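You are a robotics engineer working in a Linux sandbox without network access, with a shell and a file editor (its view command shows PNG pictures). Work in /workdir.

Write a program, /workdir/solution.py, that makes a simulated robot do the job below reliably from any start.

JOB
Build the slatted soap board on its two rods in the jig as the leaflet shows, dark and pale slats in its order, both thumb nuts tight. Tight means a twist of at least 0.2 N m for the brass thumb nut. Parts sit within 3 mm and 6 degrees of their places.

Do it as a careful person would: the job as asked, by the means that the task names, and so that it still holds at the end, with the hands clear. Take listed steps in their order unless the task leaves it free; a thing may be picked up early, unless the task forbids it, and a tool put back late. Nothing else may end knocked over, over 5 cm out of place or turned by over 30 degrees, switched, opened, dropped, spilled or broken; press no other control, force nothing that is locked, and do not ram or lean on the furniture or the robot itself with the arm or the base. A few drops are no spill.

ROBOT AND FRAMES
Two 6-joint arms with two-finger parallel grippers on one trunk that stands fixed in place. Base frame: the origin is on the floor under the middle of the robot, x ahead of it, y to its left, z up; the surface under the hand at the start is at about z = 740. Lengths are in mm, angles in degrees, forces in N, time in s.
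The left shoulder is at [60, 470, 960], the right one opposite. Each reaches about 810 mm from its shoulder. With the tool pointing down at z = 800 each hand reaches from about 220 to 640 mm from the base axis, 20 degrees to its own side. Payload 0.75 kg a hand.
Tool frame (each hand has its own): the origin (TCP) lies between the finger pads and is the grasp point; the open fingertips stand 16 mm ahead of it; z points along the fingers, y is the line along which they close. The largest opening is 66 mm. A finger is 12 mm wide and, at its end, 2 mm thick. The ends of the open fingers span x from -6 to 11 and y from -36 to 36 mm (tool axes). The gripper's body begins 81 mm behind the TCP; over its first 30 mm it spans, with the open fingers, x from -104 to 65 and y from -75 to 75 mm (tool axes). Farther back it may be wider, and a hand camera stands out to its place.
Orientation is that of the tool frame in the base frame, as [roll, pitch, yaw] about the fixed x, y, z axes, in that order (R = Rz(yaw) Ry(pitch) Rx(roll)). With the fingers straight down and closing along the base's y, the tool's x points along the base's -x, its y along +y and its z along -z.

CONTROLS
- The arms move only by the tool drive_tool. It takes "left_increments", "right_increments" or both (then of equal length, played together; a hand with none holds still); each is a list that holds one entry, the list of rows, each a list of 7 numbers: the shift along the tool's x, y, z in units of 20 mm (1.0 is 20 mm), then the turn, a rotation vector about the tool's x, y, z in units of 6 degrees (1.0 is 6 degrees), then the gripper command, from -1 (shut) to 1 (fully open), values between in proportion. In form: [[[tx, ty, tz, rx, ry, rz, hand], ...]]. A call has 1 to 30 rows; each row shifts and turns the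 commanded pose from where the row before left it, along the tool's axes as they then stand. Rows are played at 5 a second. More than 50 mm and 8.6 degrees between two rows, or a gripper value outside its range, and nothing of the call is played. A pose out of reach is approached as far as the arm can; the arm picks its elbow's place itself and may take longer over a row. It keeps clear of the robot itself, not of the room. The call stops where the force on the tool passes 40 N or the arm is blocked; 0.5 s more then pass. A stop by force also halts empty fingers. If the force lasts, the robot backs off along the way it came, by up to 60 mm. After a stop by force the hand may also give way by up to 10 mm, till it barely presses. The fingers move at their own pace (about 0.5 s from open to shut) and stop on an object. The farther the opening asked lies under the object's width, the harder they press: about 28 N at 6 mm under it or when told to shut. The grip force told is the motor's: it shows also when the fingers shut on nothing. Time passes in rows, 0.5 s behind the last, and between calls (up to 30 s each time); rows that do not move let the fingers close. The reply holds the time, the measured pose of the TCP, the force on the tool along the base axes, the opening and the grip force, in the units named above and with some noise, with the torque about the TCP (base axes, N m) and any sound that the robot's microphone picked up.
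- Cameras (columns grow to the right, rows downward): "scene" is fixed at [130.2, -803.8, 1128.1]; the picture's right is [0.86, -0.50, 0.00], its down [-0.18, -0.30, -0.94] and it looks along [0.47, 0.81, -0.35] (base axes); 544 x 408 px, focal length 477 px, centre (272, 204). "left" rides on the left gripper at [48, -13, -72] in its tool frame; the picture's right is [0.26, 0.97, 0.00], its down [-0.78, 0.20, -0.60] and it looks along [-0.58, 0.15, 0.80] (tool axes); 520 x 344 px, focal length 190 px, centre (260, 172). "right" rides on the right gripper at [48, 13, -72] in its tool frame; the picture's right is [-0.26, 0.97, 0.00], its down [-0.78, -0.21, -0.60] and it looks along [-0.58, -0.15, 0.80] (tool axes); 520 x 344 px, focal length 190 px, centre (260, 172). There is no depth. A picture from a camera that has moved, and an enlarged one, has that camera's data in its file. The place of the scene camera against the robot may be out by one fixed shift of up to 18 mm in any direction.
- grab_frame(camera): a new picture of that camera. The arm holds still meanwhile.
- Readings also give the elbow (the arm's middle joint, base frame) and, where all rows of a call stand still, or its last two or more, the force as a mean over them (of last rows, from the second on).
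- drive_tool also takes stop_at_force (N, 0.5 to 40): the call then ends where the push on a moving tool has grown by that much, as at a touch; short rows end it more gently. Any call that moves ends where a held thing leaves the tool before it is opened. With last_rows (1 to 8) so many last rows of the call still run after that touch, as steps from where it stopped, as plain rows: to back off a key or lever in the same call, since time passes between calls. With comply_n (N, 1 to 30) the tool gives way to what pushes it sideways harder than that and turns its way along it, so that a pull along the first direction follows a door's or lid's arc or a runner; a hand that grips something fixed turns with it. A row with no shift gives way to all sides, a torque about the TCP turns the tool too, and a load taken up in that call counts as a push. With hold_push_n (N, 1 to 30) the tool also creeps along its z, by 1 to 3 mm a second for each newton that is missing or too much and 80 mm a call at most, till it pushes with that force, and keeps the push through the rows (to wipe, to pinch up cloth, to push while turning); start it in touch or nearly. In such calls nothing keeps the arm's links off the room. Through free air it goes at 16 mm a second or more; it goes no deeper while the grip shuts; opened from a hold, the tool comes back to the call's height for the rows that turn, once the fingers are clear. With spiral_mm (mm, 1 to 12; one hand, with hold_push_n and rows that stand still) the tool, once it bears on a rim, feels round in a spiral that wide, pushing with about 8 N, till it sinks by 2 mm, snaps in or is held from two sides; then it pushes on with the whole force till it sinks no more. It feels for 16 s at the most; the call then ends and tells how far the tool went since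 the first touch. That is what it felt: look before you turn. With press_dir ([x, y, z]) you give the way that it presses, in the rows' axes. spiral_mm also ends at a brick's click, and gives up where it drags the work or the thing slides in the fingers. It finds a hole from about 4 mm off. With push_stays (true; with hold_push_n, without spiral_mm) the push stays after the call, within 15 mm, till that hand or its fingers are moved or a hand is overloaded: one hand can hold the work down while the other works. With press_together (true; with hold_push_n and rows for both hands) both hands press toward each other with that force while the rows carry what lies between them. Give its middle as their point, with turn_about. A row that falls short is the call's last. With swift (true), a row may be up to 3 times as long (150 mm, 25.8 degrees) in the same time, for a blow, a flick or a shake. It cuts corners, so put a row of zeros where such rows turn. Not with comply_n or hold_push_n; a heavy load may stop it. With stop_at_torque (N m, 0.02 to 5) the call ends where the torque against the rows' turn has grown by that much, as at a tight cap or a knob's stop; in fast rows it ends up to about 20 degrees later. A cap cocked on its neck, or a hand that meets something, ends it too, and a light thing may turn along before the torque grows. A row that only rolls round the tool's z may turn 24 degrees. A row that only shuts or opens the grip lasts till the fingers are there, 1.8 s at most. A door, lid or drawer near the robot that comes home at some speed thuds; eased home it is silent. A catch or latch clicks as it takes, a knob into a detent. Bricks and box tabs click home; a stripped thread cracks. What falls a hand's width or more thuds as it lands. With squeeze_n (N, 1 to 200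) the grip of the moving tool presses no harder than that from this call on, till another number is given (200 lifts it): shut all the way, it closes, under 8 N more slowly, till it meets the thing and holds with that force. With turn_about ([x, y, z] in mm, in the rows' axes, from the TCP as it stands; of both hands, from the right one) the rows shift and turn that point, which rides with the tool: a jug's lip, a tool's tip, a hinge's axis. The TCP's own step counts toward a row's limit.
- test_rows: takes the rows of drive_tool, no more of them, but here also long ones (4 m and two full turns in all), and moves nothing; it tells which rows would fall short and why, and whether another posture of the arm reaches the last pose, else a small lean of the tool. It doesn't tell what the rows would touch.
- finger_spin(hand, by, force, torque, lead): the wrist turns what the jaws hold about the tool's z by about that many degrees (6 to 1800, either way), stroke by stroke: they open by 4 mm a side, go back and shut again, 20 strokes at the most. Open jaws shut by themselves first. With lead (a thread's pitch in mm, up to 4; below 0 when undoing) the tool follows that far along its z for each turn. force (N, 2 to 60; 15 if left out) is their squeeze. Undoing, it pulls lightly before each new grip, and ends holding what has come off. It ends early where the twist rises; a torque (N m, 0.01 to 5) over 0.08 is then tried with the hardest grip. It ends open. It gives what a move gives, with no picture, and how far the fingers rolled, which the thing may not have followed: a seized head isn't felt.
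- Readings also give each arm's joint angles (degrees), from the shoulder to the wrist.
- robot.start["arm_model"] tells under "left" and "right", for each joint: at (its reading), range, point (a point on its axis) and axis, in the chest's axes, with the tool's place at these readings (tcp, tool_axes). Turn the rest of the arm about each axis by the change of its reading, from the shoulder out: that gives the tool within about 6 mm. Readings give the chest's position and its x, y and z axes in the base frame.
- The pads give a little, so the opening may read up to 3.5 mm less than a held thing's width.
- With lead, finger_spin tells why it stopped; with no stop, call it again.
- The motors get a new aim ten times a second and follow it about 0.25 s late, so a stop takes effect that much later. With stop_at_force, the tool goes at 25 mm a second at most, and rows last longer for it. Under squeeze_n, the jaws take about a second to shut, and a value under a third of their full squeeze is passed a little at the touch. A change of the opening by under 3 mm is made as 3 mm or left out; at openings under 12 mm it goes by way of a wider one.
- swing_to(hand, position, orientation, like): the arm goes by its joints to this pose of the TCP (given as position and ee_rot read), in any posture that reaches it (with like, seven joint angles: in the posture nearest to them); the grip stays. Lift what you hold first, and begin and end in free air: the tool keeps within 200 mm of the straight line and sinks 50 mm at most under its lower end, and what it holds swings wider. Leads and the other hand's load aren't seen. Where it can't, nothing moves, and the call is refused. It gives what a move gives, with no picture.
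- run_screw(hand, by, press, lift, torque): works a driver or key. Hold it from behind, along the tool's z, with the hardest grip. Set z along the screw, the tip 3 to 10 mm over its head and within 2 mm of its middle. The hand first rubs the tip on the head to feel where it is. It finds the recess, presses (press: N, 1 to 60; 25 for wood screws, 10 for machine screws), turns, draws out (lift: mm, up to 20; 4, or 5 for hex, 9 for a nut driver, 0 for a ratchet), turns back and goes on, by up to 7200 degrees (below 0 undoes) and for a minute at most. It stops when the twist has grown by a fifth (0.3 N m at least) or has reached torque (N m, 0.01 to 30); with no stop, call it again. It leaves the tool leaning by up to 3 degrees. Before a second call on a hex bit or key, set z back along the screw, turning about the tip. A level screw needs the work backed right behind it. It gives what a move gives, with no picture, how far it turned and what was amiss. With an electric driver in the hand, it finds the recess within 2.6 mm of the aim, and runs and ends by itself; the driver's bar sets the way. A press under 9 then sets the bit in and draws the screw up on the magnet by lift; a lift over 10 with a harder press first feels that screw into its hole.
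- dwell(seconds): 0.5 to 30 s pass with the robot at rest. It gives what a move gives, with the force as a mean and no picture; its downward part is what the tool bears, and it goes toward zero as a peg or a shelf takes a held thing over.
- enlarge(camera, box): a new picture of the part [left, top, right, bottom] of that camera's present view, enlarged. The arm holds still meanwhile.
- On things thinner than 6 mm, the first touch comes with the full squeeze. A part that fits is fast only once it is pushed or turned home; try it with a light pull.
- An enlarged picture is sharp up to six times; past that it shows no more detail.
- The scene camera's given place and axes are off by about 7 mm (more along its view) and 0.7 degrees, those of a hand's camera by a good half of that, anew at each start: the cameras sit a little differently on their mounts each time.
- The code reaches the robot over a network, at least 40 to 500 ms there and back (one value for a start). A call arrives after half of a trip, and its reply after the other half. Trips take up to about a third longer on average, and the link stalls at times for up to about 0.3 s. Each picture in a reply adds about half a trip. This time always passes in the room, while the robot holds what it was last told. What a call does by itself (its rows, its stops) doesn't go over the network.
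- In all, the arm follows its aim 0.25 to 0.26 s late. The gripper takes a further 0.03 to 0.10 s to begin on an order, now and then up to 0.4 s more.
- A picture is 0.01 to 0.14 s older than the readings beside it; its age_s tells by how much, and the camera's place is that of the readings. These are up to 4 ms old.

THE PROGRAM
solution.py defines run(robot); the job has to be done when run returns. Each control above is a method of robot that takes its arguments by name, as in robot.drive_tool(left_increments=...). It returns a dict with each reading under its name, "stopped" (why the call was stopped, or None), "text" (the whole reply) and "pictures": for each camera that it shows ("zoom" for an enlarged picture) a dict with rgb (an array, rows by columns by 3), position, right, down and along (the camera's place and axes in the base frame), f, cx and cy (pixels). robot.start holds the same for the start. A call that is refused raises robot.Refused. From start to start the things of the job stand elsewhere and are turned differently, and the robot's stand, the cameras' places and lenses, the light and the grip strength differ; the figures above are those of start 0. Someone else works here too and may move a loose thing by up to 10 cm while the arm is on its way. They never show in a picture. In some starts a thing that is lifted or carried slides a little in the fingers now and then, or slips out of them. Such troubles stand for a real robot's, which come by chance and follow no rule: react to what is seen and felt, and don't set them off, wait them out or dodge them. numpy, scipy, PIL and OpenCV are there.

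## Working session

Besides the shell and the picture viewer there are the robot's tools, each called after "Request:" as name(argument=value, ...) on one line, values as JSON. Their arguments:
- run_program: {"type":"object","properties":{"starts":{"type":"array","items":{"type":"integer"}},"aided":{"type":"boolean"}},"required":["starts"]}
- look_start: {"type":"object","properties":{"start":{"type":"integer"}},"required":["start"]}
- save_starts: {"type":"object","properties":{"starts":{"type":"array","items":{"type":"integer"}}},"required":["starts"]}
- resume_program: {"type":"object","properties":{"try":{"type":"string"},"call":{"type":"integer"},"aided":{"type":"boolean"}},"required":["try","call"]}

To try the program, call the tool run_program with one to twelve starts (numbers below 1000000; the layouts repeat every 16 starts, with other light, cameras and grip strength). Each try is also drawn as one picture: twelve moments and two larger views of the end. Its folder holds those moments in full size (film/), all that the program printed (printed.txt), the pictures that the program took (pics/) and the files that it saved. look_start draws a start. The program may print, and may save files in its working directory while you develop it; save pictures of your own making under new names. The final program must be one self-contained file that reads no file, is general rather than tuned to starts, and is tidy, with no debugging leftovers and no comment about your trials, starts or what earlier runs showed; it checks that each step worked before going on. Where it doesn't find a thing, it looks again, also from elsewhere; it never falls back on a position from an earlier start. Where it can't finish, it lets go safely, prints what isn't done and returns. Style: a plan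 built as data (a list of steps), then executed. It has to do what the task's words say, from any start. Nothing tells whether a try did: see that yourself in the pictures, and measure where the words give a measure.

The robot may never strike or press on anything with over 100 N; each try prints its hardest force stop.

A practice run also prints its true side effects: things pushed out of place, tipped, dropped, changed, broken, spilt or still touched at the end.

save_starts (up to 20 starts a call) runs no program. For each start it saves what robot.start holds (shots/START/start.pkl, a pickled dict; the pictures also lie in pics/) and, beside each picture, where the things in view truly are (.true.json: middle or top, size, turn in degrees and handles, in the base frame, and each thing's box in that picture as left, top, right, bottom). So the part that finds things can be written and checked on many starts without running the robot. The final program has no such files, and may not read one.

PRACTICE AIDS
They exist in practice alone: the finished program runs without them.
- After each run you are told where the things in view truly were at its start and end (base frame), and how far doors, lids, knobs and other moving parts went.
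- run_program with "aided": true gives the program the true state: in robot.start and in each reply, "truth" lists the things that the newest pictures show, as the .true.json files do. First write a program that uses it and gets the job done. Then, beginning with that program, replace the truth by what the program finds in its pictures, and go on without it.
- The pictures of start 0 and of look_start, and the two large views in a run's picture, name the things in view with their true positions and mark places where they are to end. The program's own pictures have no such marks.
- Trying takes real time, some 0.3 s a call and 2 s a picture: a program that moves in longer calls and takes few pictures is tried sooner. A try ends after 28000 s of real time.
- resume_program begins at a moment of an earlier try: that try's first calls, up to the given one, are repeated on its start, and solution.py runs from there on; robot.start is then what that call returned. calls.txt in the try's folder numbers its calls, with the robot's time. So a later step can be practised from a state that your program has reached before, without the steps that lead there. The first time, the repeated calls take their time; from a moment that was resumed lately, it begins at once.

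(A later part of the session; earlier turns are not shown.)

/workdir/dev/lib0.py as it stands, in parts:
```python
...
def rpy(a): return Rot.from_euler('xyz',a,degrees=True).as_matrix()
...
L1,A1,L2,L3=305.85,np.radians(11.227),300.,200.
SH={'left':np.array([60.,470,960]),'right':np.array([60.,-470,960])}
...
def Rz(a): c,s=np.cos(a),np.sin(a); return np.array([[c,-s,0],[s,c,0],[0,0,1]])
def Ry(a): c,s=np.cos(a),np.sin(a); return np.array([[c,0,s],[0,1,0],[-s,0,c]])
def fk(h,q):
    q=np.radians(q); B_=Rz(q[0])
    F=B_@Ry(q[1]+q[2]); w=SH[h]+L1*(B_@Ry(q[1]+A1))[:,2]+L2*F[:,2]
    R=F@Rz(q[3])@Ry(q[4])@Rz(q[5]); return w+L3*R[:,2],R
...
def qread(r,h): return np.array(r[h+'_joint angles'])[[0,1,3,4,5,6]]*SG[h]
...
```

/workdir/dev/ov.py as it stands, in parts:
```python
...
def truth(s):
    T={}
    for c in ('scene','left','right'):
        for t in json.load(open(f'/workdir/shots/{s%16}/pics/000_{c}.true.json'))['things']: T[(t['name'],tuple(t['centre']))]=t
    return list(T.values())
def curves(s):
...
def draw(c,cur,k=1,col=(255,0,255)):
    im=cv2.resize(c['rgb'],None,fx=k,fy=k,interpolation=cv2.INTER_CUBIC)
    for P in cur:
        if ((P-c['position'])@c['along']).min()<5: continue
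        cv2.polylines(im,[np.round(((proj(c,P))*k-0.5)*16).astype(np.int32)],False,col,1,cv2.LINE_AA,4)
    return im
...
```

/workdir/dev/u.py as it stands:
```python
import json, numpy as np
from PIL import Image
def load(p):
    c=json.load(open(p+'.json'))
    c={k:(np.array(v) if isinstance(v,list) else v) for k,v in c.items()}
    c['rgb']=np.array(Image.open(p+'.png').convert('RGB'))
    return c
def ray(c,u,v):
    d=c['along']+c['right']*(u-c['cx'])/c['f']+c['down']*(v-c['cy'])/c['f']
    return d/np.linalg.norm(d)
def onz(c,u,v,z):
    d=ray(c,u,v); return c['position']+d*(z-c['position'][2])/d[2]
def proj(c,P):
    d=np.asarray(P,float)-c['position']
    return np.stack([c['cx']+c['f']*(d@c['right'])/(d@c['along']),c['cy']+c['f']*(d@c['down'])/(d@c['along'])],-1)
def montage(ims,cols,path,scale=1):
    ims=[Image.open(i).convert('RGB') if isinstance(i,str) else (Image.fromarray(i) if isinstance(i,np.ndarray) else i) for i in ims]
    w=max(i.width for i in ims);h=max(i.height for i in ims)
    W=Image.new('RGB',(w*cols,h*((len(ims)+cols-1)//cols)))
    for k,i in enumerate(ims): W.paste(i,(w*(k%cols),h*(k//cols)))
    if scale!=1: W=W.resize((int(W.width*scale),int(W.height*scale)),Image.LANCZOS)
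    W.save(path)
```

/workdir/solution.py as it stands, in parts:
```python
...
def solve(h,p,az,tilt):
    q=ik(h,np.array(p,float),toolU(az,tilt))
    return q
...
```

View /tmp/a.png

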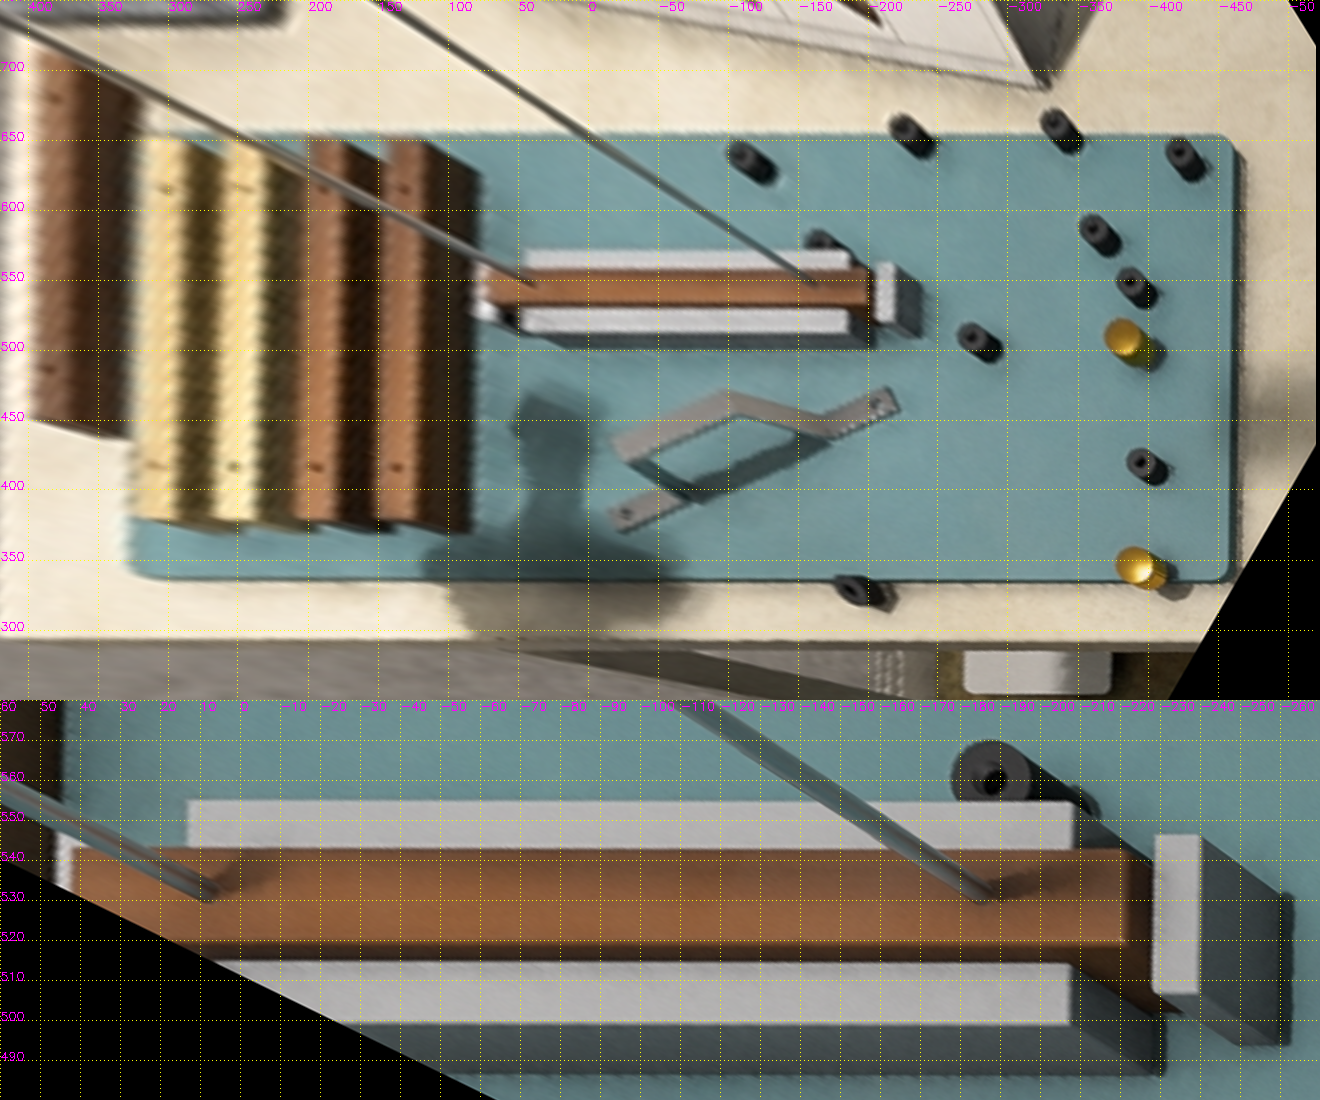

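```bash
cd /workdir/dev; cat > ef.py <<'EOF'
from ov import *
from scipy.optimize import least_squares
np.set_printoptions(precision=2,suppress=True,linewidth=170)
def camR(c):
    U,_,V=np.linalg.svd(np.c_[c['right'],c['down'],c['along']]); return U@V
def pj(c,R,p,P):
    d=(P-p)@R; return np.c_[c['cx']+c['f']*d[:,0]/d[:,2],c['cy']+c['f']*d[:,1]/d[:,2]]
def seg(a,b,out,kind,step=6):
    a,b=np.array(a,float),np.array(b,float); n=max(2,int(np.linalg.norm(b-a)/step)); t=(np.arange(n)+.5)/n
    return a+(b-a)*t[:,None],np.tile((b-a)/np.linalg.norm(b-a),(n,1)),np.tile(np.array(out,float),(n,1)),kind
def cls(px):
    px=px+6; a=np.log(px[...,0]/px[...,1]); b=np.log(px[...,2]/px[...,1]); L=px.mean(-1)
    return {'teal':(a<-0.12)&(L>35),'wood':(a-b>0.33)&(a>-0.05),'grey':(abs(a)<0.13)&(abs(b)<0.16)&(L>100),'table':(a>-0.06)&(L>100),'any':L>0,'floor':(L<135),'notwood':(a-b<0.3)&(L>45)}
def search(c,R,p,P,T,O,kin,kout,reach):
    uv=pj(c,R,p,P); t=pj(c,R,p,P+T*.1)-uv; t/=np.linalg.norm(t,axis=1)[:,None]; n=np.c_[-t[:,1],t[:,0]]
    n*=np.sign(((pj(c,R,p,P+O*.1)-uv)*n).sum(1))[:,None]
    s=np.arange(-reach-3,reach+3.01,.5); g=(uv[:,None]+n[:,None]*s[None,:,None]-.5).astype(np.float32)
    if 'sm' not in c: c['sm']=cv2.GaussianBlur(c['rgb'].astype(np.float32),(0,0),.6)
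    pr=cv2.remap(c['sm'],g[...,0],g[...,1],cv2.INTER_LINEAR)
    G=np.linalg.norm(pr[:,2:]-pr[:,:-2],axis=-1); G=np.pad(G,((0,0),(1,1)))
    K=cls(pr); ok=np.zeros_like(G,bool); ok[:,5:-5]=K[kin][:,:-10]&K[kout][:,10:]&(G[:,5:-5]>=G[:,4:-6])&(G[:,5:-5]>=G[:,6:-4])&(G[:,5:-5]>10)
    sc=np.where(ok,np.sqrt(G)*np.exp(-.5*(s/reach)**2),0); i=sc.argmax(1); r=np.arange(len(P)); i=np.clip(i,1,len(s)-2)
    a,b,d=G[r,i-1],G[r,i],G[r,i+1]; off=s[i]+.25*(a-d)/np.minimum(a-2*b+d,-1e-6)
    H,W=c['rgb'].shape[:2]; m=uv+n*off[:,None]
    good=(sc.max(1)>0)&(m[:,0]>4)&(m[:,0]<W-4)&(m[:,1]>4)&(m[:,1]<H-4)&(((P-p)@R[:,2])>20)
    return good,m,n
def model(s,m,cp):
    # m: mat x0,x1,y0,y1, table x, jig x,y, rail half w, half len, height, stop half w, stop out
    x0,x1,y0,y1,tx,jx,jy,rw,rl,rh,sw,so=m; E=[]
    def box(xa,xb,ya,yb,zt,zb,kind,sides='xXyY',r=2,step=6):
        for sd,a,b,o in (('x',(xa,ya+r),(xa,yb-r),(-1,0)),('X',(xb,ya+r),(xb,yb-r),(1,0)),('y',(xa+r,ya),(xb-r,ya),(0,-1)),('Y',(xa+r,yb),(xb-r,yb),(0,1))):
            if sd not in sides: continue
            facing=(cp[:2]-a)@o>0
            if facing and kind[0]=='skip': continue
            z=zb if facing else zt
            P,T,O,k=seg((*a,z),(*b,z),(*o,0),kind if not facing or kind[0]!='grey' else ('any','teal'),step); E.append((P,T,O,k))
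    box(x0,x1,y0,y1,748,740,('teal','table'),r=16,step=10)
    box(jx-rw,jx+rw,jy-rl,jy+rl,748+rh,748,('grey','teal'),'xX')
    box(jx-sw,jx+sw,jy-so,jy+so,748+rh,748,('grey','teal'),'yY',step=3)
    return E
def slatedges(s,cp):
    E=[]
    for t in truth(s):
        if 'spacer' in t['name'] or 'slat' not in t['name'] or t['yaw']!=0: continue
        x,y,z=t['centre']
        for a,b,o in (((-130,-10),(-130,10),(-1,0)),((130,-10),(130,10),(1,0)),((-128,-12),(128,-12),(0,-1)),((-128,12),(128,12),(0,1))):
            a=np.add(a,(x,y));b=np.add(b,(x,y))
            if (cp[:2]-a)@o>0: continue
            E.append(seg((*a,z+9),(*b,z+9),(*o,0),('wood','teal'),6 if o[1] else 3))
    return E
def pose(c,x): R=camR(c); return Rot.from_rotvec(x[3:],degrees=True).as_matrix()@R,c['position']+x[:3]
def fitall(s,cs,m0,free=True):
    X=np.zeros((len(cs),6)); m=np.array(m0,float)
    for it,reach in enumerate((14,10,6,4,3,2.5)):
        obs=[]
        for c,x in zip(cs,X):
            R,p=pose(c,x); o=[search(c,R,p,P,T,O,*k,reach) for P,T,O,k in model(s,m,c['position'])+slatedges(s,c['position'])]
            obs.append([np.concatenate(z) for z in zip(*o)])
        def res(v):
            out=[]
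            mm=v[:len(m)]
            for i,(c,(g,uv,n)) in enumerate(zip(cs,obs)):
                x=v[len(m)+6*i:][:6]; R,p=pose(c,x)
                P=np.concatenate([e[0] if len(e[0])==len(e0[0]) else e0[0]+e[0].mean(0)-e0[0].mean(0) for e,e0 in zip(model(s,mm,c['position'])+c['se'],c['E0'])])
                out.append(((pj(c,R,p,P[g])-uv[g])*n[g]).sum(1)); out.append(x/[20,20,20,8,8,8])
            out.append((mm-m0)/(5 if it>0 else 1))
            return np.concatenate(out)
        for c in cs: c['se']=slatedges(s,c['position']); c['E0']=model(s,m,c['position'])+c['se']
        r=least_squares(res,np.r_[m,X.ravel()],loss='cauchy',f_scale=reach/6,max_nfev=8)
        m=r.x[:len(m)];X=r.x[len(m):].reshape(-1,6)
    return m,X,obs,r
if __name__=='__main__':
    import pickle
    ims=[];out={}
    for s,(dx,dy) in ((0,(0,0)),(6,(50,50)),(8,(50,0)),(11,(-50,100))):
        fs=[f[:-4] for f in sorted(glob.glob(f'../runs/005_start{s}/pics/*.png')) if 'scene' not in f]
        cs=[load(f) for f in fs]
        m0=np.array([338+dx,658+dx,-460+dy,320+dy,288+dx,529+dx,-95+dy,28.5,110,14,20,142.5])
        m,X,obs,r=fitall(s,cs,m0); print(s,m-m0+[338,658,-460,320,288,529,-95,28.5,110,14,20,142.5],np.median(abs(r.fun)))
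        sd=np.sqrt(np.diag(np.linalg.inv(r.jac.T@r.jac)))[len(m):].reshape(-1,6)*.3
        for f,c,x,o,d in zip(fs,cs,X,obs,sd): print(f[-9:],np.r_[x[:3]@camR(c),x[3:]@camR(c)],o[0].sum(),d[:3].max().round(1),d[3:].max().round(2))
        out[s]=(fs,m,X,sd)
        for i in (2,4,9):
            c=dict(cs[i]);R,p=pose(c,X[i]);c.update(position=p,right=R[:,0],down=R[:,1],along=R[:,2])
            im=draw(c,curves(s)+[e[0] for e in model(s,m,p)])
            for u in obs[i][1][obs[i][0]]: im[int(u[1]),int(u[0])]=(255,255,0)
            ims.append(im)
    montage(ims,3,'/tmp/a.png'); pickle.dump(out,open('fit5.pkl','wb'))
EOF
time python3 ef.py
```

```text
0 [ 338.48  657.77 -459.91  319.63  288.    528.44  -97.43   26.55  109.99   14.94   20.    139.06] 0.12046844212922048
/000_left [-3.26 -0.04  4.47  0.86  2.46 -0.21] 255 0.3 0.06
000_right [-1.12 -2.56 -1.6   1.28 -0.65  3.76] 141 1.2 0.18
002_right [ 5.91  0.32  1.07  0.18 -3.16  3.52] 231 0.8 0.13
004_right [ 2.29  2.85  1.72  0.64 -1.75  2.88] 63 2.2 0.36
007_right [ 4.9  -3.47 -3.18  0.63 -2.26  3.32] 76 0.9 0.14
009_right [ 6.54 -0.16 -2.57  1.04 -2.89  3.05] 156 0.6 0.09
011_right [ 9.89 -2.68 -0.26 -0.68 -3.24  3.44] 297 0.4 0.06
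013_right [-0.3  -0.11  0.03 -0.39 -1.68  2.72] 25 6.0 2.42
/016_left [-9.49 -6.4   4.48 -2.    1.78 -0.89] 300 0.5 0.07
/018_left [-8.99 -4.97  0.54 -0.21  2.69 -0.29] 193 0.3 0.06
/021_left [-8.39 -4.34  2.2  -0.93  2.42 -0.31] 305 0.5 0.08
6 [ 339.06  656.32 -459.4   319.92  288.    530.57  -97.98   26.12  110.     12.89   20.    138.82] 0.3287333289902332
/000_left [ 0.32 -1.33 -3.04 -0.3  -1.05 -0.54] 308 1.3 0.14
000_right [-0.19  0.21  0.36 -0.52 -1.49 -1.54] 55 5.9 1.06
002_right [ 0.43 -0.31  0.51 -1.11  2.53 -4.74] 63 5.8 1.45
004_right [-0.25  0.08 -0.15 -0.09 -1.23 -1.07] 12 5.8 2.0
007_right [-0.25  0.08 -0.24 -0.37 -0.62 -1.29] 21 5.4 1.61
009_right [ 0.31 -0.31  1.24 -2.09 -1.42 -1.47] 102 4.7 0.42
011_right [ 0.09  0.1   0.77 -0.3  -0.47 -1.39] 144 5.3 0.74
013_right [ 0.22  0.42 -0.03 -1.22  1.3  -1.25] 32 5.6 1.31
/016_left [ 1.87  1.97 -5.34  0.8  -0.31 -0.02] 282 0.9 0.14
/018_left [ 1.19  0.25 -1.98 -0.74 -0.62 -0.29] 156 2.0 0.47
/021_left [ 1.54  1.12 -2.46  0.19 -0.66 -0.49] 252 0.7 0.11
8 [ 338.    657.37 -461.38  319.9   288.    531.34 -104.38   26.24  110.     11.61   20.    136.34] 0.1821826200182874
/000_left [ 4.31 -0.77  0.71  0.43 -0.3   1.59] 284 1.4 0.14
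000_right [-0.46 -1.83  1.42 -1.34 -1.41 -0.29] 124 1.3 0.2
002_right [-3.1  -0.28  0.45  0.46  1.3   0.13] 174 1.3 0.22
004_right [-1.03 -1.32 -0.97 -0.05  0.22  0.14] 75 0.7 0.12
007_right [-0.8   0.11 -0.46 -0.77 -0.48  0.1 ] 59 2.0 0.45
009_right [-1.68 -1.93  4.35 -1.34  0.35  0.64] 133 1.1 0.12
011_right [-4.76 -4.32 -1.1   0.18  1.03  0.19] 259 1.2 0.17
013_right [ 0.24 -0.09 -0.06  0.88  0.96  0.93] 42 5.2 0.89
/016_left [ 0.36  1.76 -2.66 -0.05  0.49  0.73] 232 0.7 0.12
/018_left [ 2.66  3.8  -3.86  0.51 -0.01  0.46] 137 0.6 0.16
/021_left [ 1.61  3.15 -4.49  0.63  0.26  0.71] 229 0.6 0.11
11 [ 338.24  658.21 -464.18  320.06  288.    527.75 -100.61   27.5   110.     17.21   20.    138.83] 0.18981322568795703
/000_left [-6.55 -3.84  0.44  1.43 -2.12 -0.74] 323 0.6 0.09
000_right [ 0.04 -1.49 -1.8  -0.76  1.46 -2.3 ] 109 2.1 0.3
002_right [-0.59 -0.72  6.41 -0.41  3.05 -1.82] 148 1.6 0.23
004_right [ 0.47 -0.9   0.6  -1.67  1.77 -1.07] 75 2.2 0.49
007_right [-0.42  0.38 -1.11 -1.21  0.24 -1.36] 43 3.5 0.63
009_right [ 0.78 -1.32  6.76 -1.61  1.82 -1.16] 143 6.4 0.37
012_right [-0.47  1.09  0.84  1.43  0.17  1.24] 145 1.7 0.18
014_right [ 0.63  0.01  0.13  0.02  3.53 -1.53] 34 5.7 1.03
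/017_left [-6.8   2.38 -0.3   2.58  0.34 -0.42] 328 0.6 0.11
/020_left [-3.38  0.44  3.1   1.7  -1.09 -1.01] 122 7.0 0.1
/022_left [-5.98 -0.35 -0.33  2.43 -0.76 -0.59] 281 0.6 0.1
real	0m25.466s
user	0m32.363s
sys	0m0.256s
```

View /tmp/a.png

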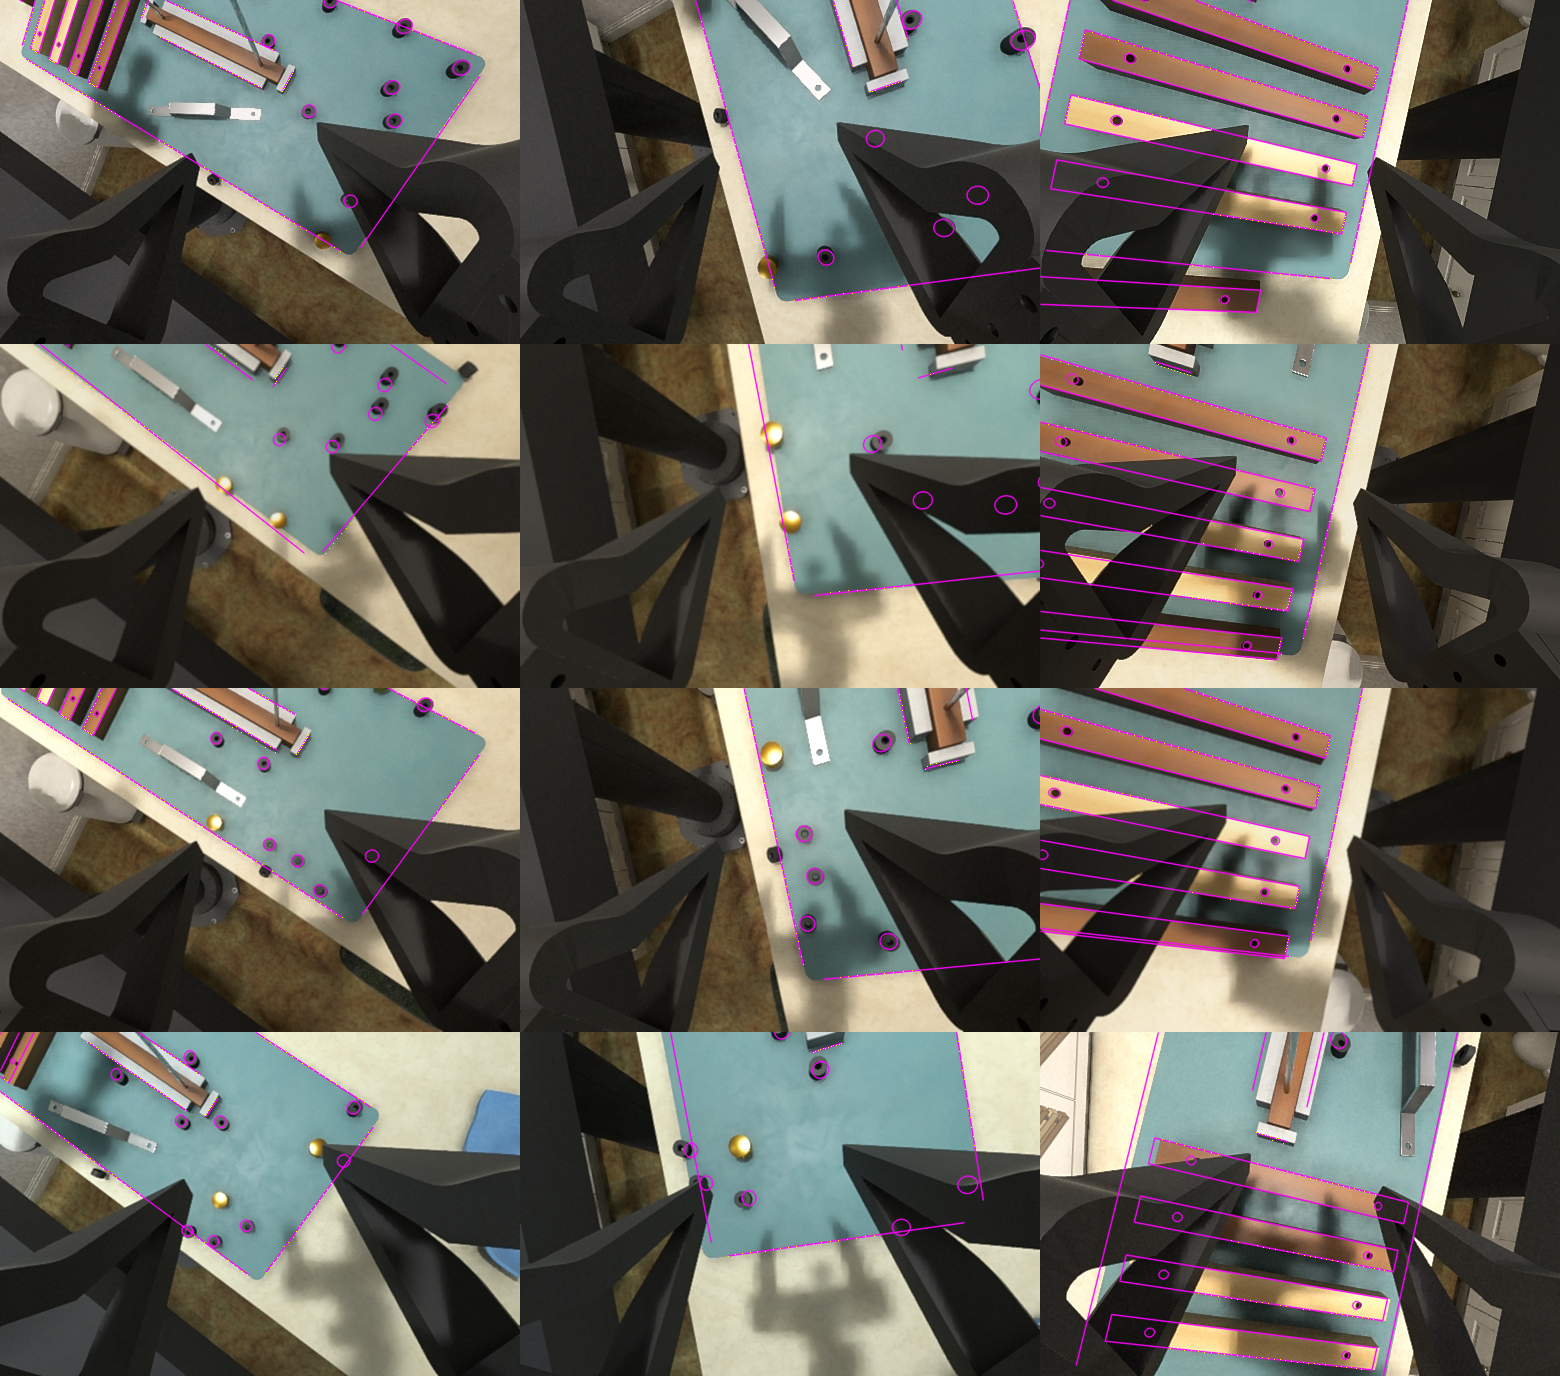

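```bash
cd /workdir/dev; cat > ef2.py <<'EOF'
from ef import *
import pickle
def edges(s,m,cp):
    x0,x1,y0,y1,tx,jx,jy,rw,rl,rh,sw,so,si=m; E=[]
    def box(xa,xb,ya,yb,zt,zb,kind,sides,r,n):
        for sd,a,b,o in (('x',(xa,ya+r),(xa,yb-r),(-1,0)),('X',(xb,ya+r),(xb,yb-r),(1,0)),('y',(xa+r,ya),(xb-r,ya),(0,-1)),('Y',(xa+r,yb),(xb-r,yb),(0,1))):
            if sd not in sides: continue
            facing=(cp[:2]-a)@o>0
            z=zb if facing else zt
            L=np.linalg.norm(np.subtract(a,b)); k=kind
            if facing and kind[0]=='grey': z=zt; k=('grey','any')
            E.append(seg((*a,z),(*b,z),(*o,0),k,L/(n[sd in 'yY']+.5)))
    box(x0,x1,y0,y1,748,740,('teal','table'),'xXyY',16,(80,30))
    box(jx-rw,jx+rw,jy-rl,jy+rl,748+rh,748,('grey','teal'),'xX',3,(30,8))
    box(jx-sw,jx+sw,jy-so,jy+so,748+rh,748,('grey','teal'),'yY',3,(10,10))
    box(jx-12,jx+12,jy-130,jy+130,766,766,('wood','notwood'),'xX',3,(30,10))
    E.append(seg((tx,y0-100,740),(tx,y1+50,740),(-1,0,0),('table','any'),(y1-y0+150)/60.5))
    return E
def fit(s,cs,m0,sm=5.):
    X=np.zeros((len(cs),6)); m=np.array(m0,float); M=len(m)
    for it,reach in enumerate((16,12,9,6,4,3,2.5,2.5)):
        obs=[]
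        for c,x in zip(cs,X):
            R,p=pose(c,x); E=edges(s,m,c['position']); n0=len(E); E+=slatedges(s,c['position'])
            o=[search(c,R,p,P,T,O,*k,reach) for P,T,O,k in E]
            if it<2:
                for j in range(4,len(o)): o[j][0][:]=False if j<n0 else o[j][0]
            P=np.concatenate([e[0] for e in E]); dP=np.zeros((M,)+P.shape)
            for j in range(M):
                Q=np.concatenate([e[0] for e in edges(s,m+np.eye(M)[j]*1e-3,c['position'])]); dP[j,:len(Q)]=(Q-P[:len(Q)])/1e-3
            g,uv,n=[np.concatenate(z) for z in zip(*o)]; obs.append((P[g],dP[:,g],uv[g],n[g]))
        dm=np.zeros(M)
        for k in range(6):
            H=np.zeros((M+6*len(cs),)*2); b=np.zeros(len(H)); rs=[]
            for i,(c,(P,dP,uv,n)) in enumerate(zip(cs,obs)):
                R,p=pose(c,X[i]); Q=P+np.einsum('j,jnk->nk',dm,dP); d=(Q-p)@R
                r=((pj(c,R,p,Q)-uv)*n).sum(1); rs.append(r)
                gq=np.c_[n[:,0]/d[:,2],n[:,1]/d[:,2],-(n*d[:,:2]).sum(1)/d[:,2]**2]*c['f']@R.T
                J=np.c_[np.einsum('nk,jnk->nj',gq,dP),-gq,np.cross(gq,Q-p)*np.pi/180]
                sc=max(.35,reach/(4+k)); w=1/(1+(r/sc)**2)**2/max(sc,.5)**2
                ix=np.r_[np.arange(M),M+6*i+np.arange(6)]; pr=np.r_[np.zeros(M),1/np.array([10,10,10,4,4,4.])**2]
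                H[np.ix_(ix,ix)]+=J.T@(J*w[:,None])+np.diag(pr); b[ix]-=J.T@(w*r)+pr*np.r_[np.zeros(M),X[i]]
            sg=sm if it>2 else .1
            H[:M,:M]+=np.eye(M)/sg**2; b[:M]-=(m+dm-m0)/sg**2
            d=np.linalg.solve(H,b); dm+=d[:M]; X+=d[M:].reshape(-1,6)
        m=m+dm
    return m,X,obs,H,rs
if __name__=='__main__':
    out={}
    for s,(dx,dy) in ((0,(0,0)),(6,(50,50)),(8,(50,0)),(11,(-50,100))):
        fs=[f[:-4] for f in sorted(glob.glob(f'../runs/005_start{s}/pics/*.png')) if 'scene' not in f]
        cs=[load(f) for f in fs]
        sh=np.array([dx,dx,dy,dy,dx,dx,dy,0,0,0,0,0,0])
        m0=np.array([338,658,-460,320,288,528,-100,28.5,110,14,20,142.5,130.5])+sh
        m,X,obs,H,rs=fit(s,cs,m0); print(s,m-sh)
        sd=np.sqrt(np.diag(np.linalg.inv(H)))[len(m):].reshape(-1,6)
        for f,c,x,o,d,r in zip(fs,cs,X,obs,sd,rs): print(f[-9:],np.r_[x[:3]@camR(c),x[3:]@camR(c)],len(r),np.median(abs(r)).round(2),d[:3].max().round(1),d[3:].max().round(2))
        out[s]=(fs,m,X,H)
    pickle.dump(out,open('fit5.pkl','wb'))
EOF
time python3 ef2.py
```

```text
0 [ 338.37  657.72 -459.29  319.75  299.36  527.79  -99.77   27.75  110.     14.27   20.    141.78  130.5 ]
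/000_left [-3.05 -0.71  4.82  0.77  2.44 -0.16] 296 0.1 0.5 0.08
000_right [ 5.16 -0.39 -1.49  1.48 -1.43  3.62] 190 0.11 1.3 0.19
002_right [  1.69 -22.94  -3.31  -3.9   -1.39   2.9 ] 214 0.49 1.4 0.2
004_right [ 9.82 -3.2  -2.45  0.1  -3.56  3.71] 186 0.11 0.5 0.08
007_right [ 9.18 -0.85 -4.36  1.28 -3.17  3.45] 123 0.1 0.6 0.09
009_right [ 8.33 -0.56 -3.53  0.92 -3.16  3.07] 237 0.1 0.8 0.1
011_right [ 9.82 -2.44 -0.23 -0.65 -3.24  3.44] 384 0.09 0.5 0.08
013_right [ 5.68 -2.97 -5.79 -0.44 -3.18  3.04] 82 0.07 6.0 0.57
/016_left [-9.34 -6.03  4.47 -1.94  1.77 -0.89] 365 0.07 0.6 0.1
/018_left [-9.37 -5.14  0.32 -0.25  2.78 -0.29] 216 0.1 0.5 0.08
/021_left [-9.16 -4.3   1.93 -0.92  2.56 -0.29] 376 0.12 0.6 0.1
6 [ 338.36  657.77 -459.64  319.51  298.81  527.5  -100.1    27.89  110.01   14.94   19.99  142.54  130.5 ]
/000_left [ 2.54 -0.29 -4.6  -0.21 -1.31 -0.64] 401 0.13 1.4 0.15
000_right [-2.49  2.82  4.61 -0.72 -1.02 -3.72] 79 0.1 2.1 0.33
002_right [-8.99  0.32  8.15 -1.84  2.92 -3.02] 145 0.11 1.9 0.2
004_right [-12.51  -1.44   7.23  -1.82   1.84  -3.96] 76 0.08 1.7 0.22
007_right [-6.33 -0.4   7.49 -2.06  0.36 -3.59] 71 0.08 2.4 0.44
009_right [-6.58 -2.1  10.68 -3.17  1.09 -2.97] 195 0.09 1.7 0.12
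011_right [-49.11 -36.53  13.09  -1.74   3.21  -2.46] 259 0.11 1.0 0.13
013_right [-4.06 -1.68  4.85 -2.11  3.17 -1.55] 59 0.09 5.0 0.75
/016_left [ 3.26  5.37 -4.9   1.32 -0.49  0.05] 348 0.07 0.7 0.11
/018_left [ 3.48  4.37 -2.54  0.32 -1.06 -0.3 ] 185 0.12 0.5 0.13
/021_left [ 4.31  4.27 -2.89  0.71 -0.96 -0.25] 324 0.14 0.6 0.11
8 [ 338.39  657.59 -459.23  318.99  298.91  527.41  -99.82   27.87  109.98   14.82   20.    142.24  130.5 ]
/000_left [11.23 -1.49  3.56  0.29 -1.11  1.41] 383 0.19 1.5 0.17
000_right [ 3.7  -4.65  1.45 -1.73 -1.78 -0.33] 169 0.1 1.2 0.17
002_right [-5.3  -1.14  1.63  0.56  1.45  0.12] 256 0.09 1.1 0.18
004_right [-6.64 -1.84  2.95 -0.27  1.38 -0.2 ] 116 0.06 0.6 0.11
007_right [-4.3  -4.29  5.76 -1.71  0.42  0.21] 98 0.11 1.0 0.22
009_right [-4.24 -4.4   6.52 -1.38  0.8   0.65] 213 0.09 1.1 0.1
011_right [-8.54 -1.91  1.95  0.8   1.46  0.24] 361 0.1 0.5 0.08
013_right [-2.32 -1.57  0.75  0.83  1.24  1.01] 75 0.07 4.6 0.5
/016_left [ 2.64  3.07 -0.88  0.22  0.11  0.7 ] 288 0.13 0.8 0.14
/018_left [ 3.33  4.76 -2.75  0.84 -0.19  0.44] 162 0.1 0.5 0.13
/021_left [ 3.67  3.52 -2.79  0.64 -0.16  0.77] 308 0.08 0.6 0.09
11 [ 338.41  657.74 -459.73  319.92  299.31  527.85  -99.99   27.84  110.     14.28   20.    141.92  130.5 ]
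/000_left [44.54  5.14  9.91  1.25 -1.94 -0.64] 279 0.1 0.8 0.12
000_right [ 2.44 -2.42  9.79 -0.99  1.18 -2.06] 167 0.08 1.0 0.13
002_right [-1.11  1.11  9.52  0.34  2.56 -1.74] 230 0.12 1.1 0.16
004_right [-1.65 -1.81  9.83 -0.68  2.57 -1.97] 117 0.19 0.8 0.12
007_right [-0.41 -0.5  10.57 -0.84  1.84 -1.64] 72 0.07 1.6 0.26
009_right [-1.03 -0.29 11.72 -0.69  2.23 -1.41] 206 0.14 0.8 0.12
012_right [-11.91   2.32 -11.07   0.98   1.3   -2.29] 80 0.1 2.6 0.25
014_right [-1.71  1.05  2.22  0.71  3.   -1.34] 54 0.08 8.9 0.94
/017_left [-7.97  0.61  0.    2.28  0.52 -0.43] 415 0.08 0.7 0.11
/020_left [-8.14  0.46  1.44  1.97 -0.84 -1.07] 251 0.13 0.4 0.07
/022_left [-7.42 -0.34 -0.1   2.4  -0.54 -0.6 ] 363 0.14 0.6 0.1
real	0m4.810s
user	0m4.867s
sys	0m0.107s
```

```bash
cd /workdir/dev; cat > kf.py <<'EOF'
from ef2 import *
from lib0 import *
def chain(h,q):
    q=np.radians(q); B_=Rz(q[0]); U=B_@Ry(q[1]+A1); F=B_@Ry(q[1]+q[2]); e=SH[h]+L1*U[:,2]; w=e+L2*F[:,2]
    G=F@Rz(q[3]); R=G@Ry(q[4])@Rz(q[5]); p=w+L3*R[:,2]
    return np.array([SH[h],SH[h],e,w,w,w]),np.array([[0,0,1],B_[:,1],B_[:,1],F[:,2],G[:,1],R[:,2]]),p,R
def grav(h,q):
    O,A,p,R=chain(h,q)
    ms=[(0.8,O[1]+(O[2]-O[1])*.68,1),(0.75,O[2]+(O[3]-O[2])*.6,2),(0.75,O[3]+R[:,2]*100-R[:,0]*10,5)]
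    return np.array([sum(np.cross(c-O[j],[0,0,-9.81e-3*m])@A[j] for m,c,k in ms if j<=k) for j in range(6)])
def getq(r,h):
    q=qread(r,h); p=np.array(r[h+'_position'])+[0,0,-.3]; R=rpy(r[h+'_ee_rot'])
    O,A,p0,R0=chain(h,q); J=np.r_[np.cross(A,p0-O).T*np.pi/180/.08,A.T/.035,np.eye(6)/.035]
    e=np.r_[(p-p0)/.08,Rot.from_matrix(R@R0.T).as_rotvec(degrees=True)/.035,np.zeros(6)]
    return q+np.linalg.lstsq(J,e,rcond=None)[0]
def views(run,s,sh):
    fs=[f[:-4] for f in sorted(glob.glob(f'../runs/{run}_start{s}/pics/*.png')) if 'scene' not in f and 'zoom' not in f]
    cs=[load(f) for f in fs]; dx,dy=sh
    m0=np.array([338,658,-460,320,298,528,-100,28,110,14.5,20,142.2,130.5])+[dx,dx,dy,dy,dx,dx,dy,0,0,0,0,0,0]
    m,X,obs,H,rs=fit(s,cs,m0,.1)
    log=pickle.load(open(f'../runs/{run}_start{s}/log.pkl','rb')); st=pickle.load(open(f'../shots/{s}/start.pkl','rb'))
    rd=[st,st]; last=st
    for n,k,r,pics in log:
        if 'left_position' in r: last=r
        if n=='grab_frame' and k['camera']!='scene': rd.append(last)
    out=[]
    for i,(f,c,x,r) in enumerate(zip(fs,cs,X,rd)):
        h='left' if 'left' in f else 'right'; ix=len(m)+6*i+np.arange(6)
        out.append(dict(h=h,q=getq(r,h),c={k:v for k,v in c.items() if k not in('rgb','sm')},x=x,H=H[np.ix_(ix,ix)],f=f))
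    return out
CAM={'left':np.array([48,-13,-72.]),'right':np.array([48,13,-72.])}
def pred(v,dq,mount):
    h=v['h']; p0,R0=fk(h,v['q']); p1,R1=fk(h,v['q']+dq)
    cp=R0.T@(v['c']['position']-p0)
    dp=p1+R1@(cp+mount[:3])-v['c']['position']; dR=R1@Rot.from_rotvec(mount[3:],degrees=True).as_matrix()@R0.T
    return np.r_[dp,Rot.from_matrix(dR).as_rotvec(degrees=True)]
if __name__=='__main__':
    D={s:views('005',s,sh) for s,sh in ((0,(0,0)),(6,(50,50)),(8,(50,0)),(11,(-50,100)))}
    pickle.dump(D,open('D5.pkl','wb'))
    for s,V in D.items():
      for h in ('right','left'):
        W=[v for v in V if v['h']==h and abs(v['x'][:3]).max()<18]
        print(s,h,len(W))
        for v in W:
            p0,R0=fk(h,v['q']); print('   ',v['q'].round(),(R0.T@(v['c']['position']-p0)).round(1),np.r_[v['x'][:3]@R0,v['x'][3:]@R0])
        def res(z): return np.concatenate([np.linalg.cholesky(v['H']).T@(pred(v,z[:6]+z[12:]*grav(h,v['q']),z[6:12])-v['x']) for v in W]+[z/np.r_[[1,1,1,3,3,3],[3]*3,[1]*3,[.01,.1,.2,.5,.5,.01]]])
        r=least_squares(res,np.zeros(18),loss='soft_l1'); print('  ',r.x,'rms',np.sqrt((r.fun**2).mean()))
EOF
python3 kf.py
```

```text
0 right 6
    [11.  8. 81. -0. 92. 11.] [ 48.   12.7 -73. ] [-0.43  5.59 -1.96 -1.25  1.26  3.85]
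    [ 10.  10. 123.  52.  26. 101.] [ 48.7  12.8 -72.7] [ 1.51 11.3  -0.57  0.66  0.2   5.17]
    [  8.  13. 115.  44.  56.  73.] [ 48.5  12.9 -73. ] [ 0.4  10.05 -4.16  0.22  1.47  4.8 ]
    [ 20.  12. 101.  45.  61.  90.] [ 49.2  13.9 -73.6] [ 0.68  9.93 -3.88  0.62  1.    4.5 ]
    [ 31.  18.  90.  21.  42. 144.] [ 48.7  13.  -73.2] [ 0.49 10.83  1.06  0.78 -0.67  4.71]
    [ 18.  16. 103.   3.  58. 147.] [ 47.6  12.6 -72.6] [ 7.04  7.81 -6.19  0.87 -0.22  4.38]
   [-0.64  0.19 -0.79  1.34  1.15  3.1   3.23  4.01 -0.96 -0.16 -0.35  0.24  0.    0.07  0.07 -0.38 -0.73  0.  ] rms 1.7529158338557231
0 left 4
    [-56.  35.  56.  -0.  90. -56.] [ 47.8 -12.8 -72.3] [-2.48 -2.32  3.75 -1.54  1.23 -1.63]
    [ -28.    7.  106.  -25.   38. -137.] [ 48.2 -13.1 -72.4] [  0.53 -10.81   7.09  -1.55  -1.77  -1.86]
    [-21.  23. 103. -45.  50. -83.] [ 48.3 -13.4 -72.5] [ 1.4  -9.72  3.17 -2.02  0.29 -1.86]
    [ -29.   22.   87.  -43.   59. -101.] [ 49.2 -13.4 -72.8] [ -0.13 -10.56   3.34  -2.21  -0.31  -1.91]
   [ 0.69  0.23 -1.2  -0.61  2.45 -1.05  1.66 -6.48  6.56 -0.22 -0.71  0.07  0.    0.02  0.12 -0.29 -1.06 -0.  ] rms 1.6166402039160415
6 right 6
    [20.  5. 97.  0. 78. 19.] [ 48.5  12.6 -72.9] [-4.93 -3.4   0.06  3.16  0.31 -2.37]
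    [ 18.  -7. 122.  27.  36. 134.] [ 48.6  13.1 -73. ] [-1.97 -9.47  5.29  0.05 -1.95 -4.08]
    [ 10.  10. 123.  51.  26. 102.] [ 48.6  13.1 -72.7] [  0.52 -11.79   6.15   1.51  -1.57  -4.07]
    [  8.  13. 115.  44.  56.  73.] [ 48.6  12.7 -72.9] [-1.99 -6.92  5.31  2.44 -1.48 -3.01]
    [ 20.  12. 101.  45.  61.  90.] [ 49.5  12.9 -73.7] [-1.84 -6.82  8.95  1.82 -2.8  -2.93]
    [ 18.  16. 103.   4.  58. 147.] [ 47.8  12.7 -73.1] [ 0.07 -3.76  3.07 -0.9  -2.38 -3.05]
   [ 0.92  0.91 -0.62 -2.84  1.46 -0.87 -1.27 -3.02 -0.22 -0.1  -0.28 -0.03  0.    0.01 -0.15 -0.25 -0.09 -0.  ] rms 1.529355170848368
6 left 4
    [-61.  20.  62.   0.  98. -61.] [ 48.1 -13.5 -72.2] [ 4.63  1.67 -3.38  1.35 -0.66  0.27]
    [ -28.    7.  106.  -25.   39. -137.] [ 48.4 -12.4 -71.9] [-0.3   2.68 -7.73  0.56  1.2   0.26]
    [-22.  23. 103. -45.  50. -84.] [ 49.  -13.1 -71.5] [-1.11  3.63 -4.79  0.97  0.08  0.36]
    [ -29.   22.   87.  -43.   59. -100.] [ 49.4 -13.2 -72.1] [-0.36  3.66 -5.93  0.93  0.58  0.25]
   [-0.56 -1.6   1.46  0.12 -1.67 -0.38 -3.24 -1.3  -3.18 -0.31  0.6   0.03  0.    0.05 -0.02  0.84 -0.2  -0.  ] rms 1.9702802147661918
8 right 7
    [17. 16. 80.  0. 85. 17.] [ 48.4  12.7 -73.1] [ 1.43  4.42  2.78  2.08 -1.16  0.83]
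    [ 17.  -7. 123.  27.  36. 134.] [ 48.8  12.6 -72.9] [ 3.93 -4.08  1.32 -1.21 -0.17 -0.71]
    [ 10.  10. 123.  51.  26. 102.] [ 48.7  13.1 -73.1] [ 2.14 -5.69  2.83 -0.8  -0.67 -0.93]
    [  9.  13. 115.  44.  56.  72.] [ 48.4  13.2 -73.3] [ 1.34 -3.59  6.05  0.15 -1.72  0.05]
    [ 20.  12. 101.  46.  61.  90.] [ 49.5  13.2 -73.5] [ 1.74 -3.39  6.86 -0.51 -1.6   0.17]
    [ 31.  18.  90.  22.  42. 144.] [ 48.8  13.3 -73. ] [ 2.71 -7.03  1.9  -1.39  0.39 -0.61]
    [ 18.  16. 103.   3.  58. 147.] [ 48.1  13.  -72.7] [ 2.62 -2.08 -0.41 -1.76  0.33  0.05]
   [ 0.83 -0.95  1.   -2.08 -1.1   1.8   1.16 -0.68  2.31 -0.02  0.46 -0.   -0.    0.06 -0.11  0.33  0.28  0.  ] rms 1.9260039998467986
8 left 4
    [-62.  29.  50.  -0. 103. -62.] [ 48.4 -13.4 -72.2] [ 2.99 11.28  3.81  0.17  0.18  1.79]
    [ -28.    7.  106.  -26.   38. -137.] [ 48.6 -13.4 -72.6] [-0.35  2.19 -3.25 -0.55  0.24  0.45]
    [-22.  23. 102. -44.  50. -84.] [ 48.8 -13.1 -71.9] [-0.36  2.45 -5.66 -0.21  0.65  0.36]
    [ -29.   22.   87.  -43.   59. -100.] [ 48.9 -13.1 -72.4] [ 0.11  3.22 -5.26 -0.26  0.79  0.61]
   [ 0.75 -0.92  0.56 -1.3  -0.42  2.24  2.31  3.42 -0.14 -0.75 -0.31 -0.1   0.    0.05  0.1  -0.48 -0.38  0.  ] rms 1.116933862575367
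11 right 7
    [43. 15. 81.  0. 85. 42.] [ 48.1  12.9 -73.3] [-4.56  1.71  8.6   0.57 -0.82 -2.28]
    [ 18.  -7. 123.  27.  36. 134.] [ 48.7  12.5 -73. ] [-4.55 -1.51  6.87 -0.91 -0.17 -2.82]
    [ 10.  10. 123.  52.  26. 102.] [ 49.   12.8 -73. ] [-3.22 -2.03  8.92 -0.6  -1.03 -3.06]
    [  9.  13. 115.  44.  56.  73.] [ 48.8  12.8 -72.9] [-5.49  0.35  8.02  0.05 -0.89 -2.12]
    [ 20.  12. 101.  45.  61.  90.] [ 50.3  13.5 -73.8] [-6.09 -1.83  8.88 -0.63 -0.86 -2.3 ]
    [ 31.  18.  90.  21.  42. 144.] [ 49.3  13.2 -73.1] [ 10.76 -14.63 -10.98  -0.44   0.75  -2.75]
    [ 18.  16. 103.   3.  58. 147.] [ 47.8  12.5 -73.1] [-0.72 -0.49  0.85 -1.46  0.11 -2.8 ]
   [ 0.18 -0.23  0.8  -0.81 -1.23 -1.6  -3.83  2.39  6.69  0.26  0.13 -0.4  -0.   -0.06  0.06 -0.17 -0.18  0.  ] rms 28.163406370706234
11 left 3
    [ -28.    7.  106.  -25.   39. -137.] [ 48.1 -13.5 -72. ] [-2.02 -8.94 -0.22  0.25  2.17 -0.8 ]
    [-22.  23. 102. -45.  50. -83.] [ 48.1 -13.7 -72.3] [-3.46 -8.02  0.56  1.71  1.67 -0.47]
    [ -29.   22.   87.  -43.   59. -100.] [ 48.5 -13.4 -72.9] [-1.97 -8.58 -0.41  1.23  2.22 -0.35]
   [ 0.44 -1.8   1.69 -1.7  -1.03  0.42 -4.17 -6.27  6.82  0.04  0.44  0.41 -0.    0.16 -0.34 -0.1   0.51 -0.  ] rms 1.0567240887939895
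```

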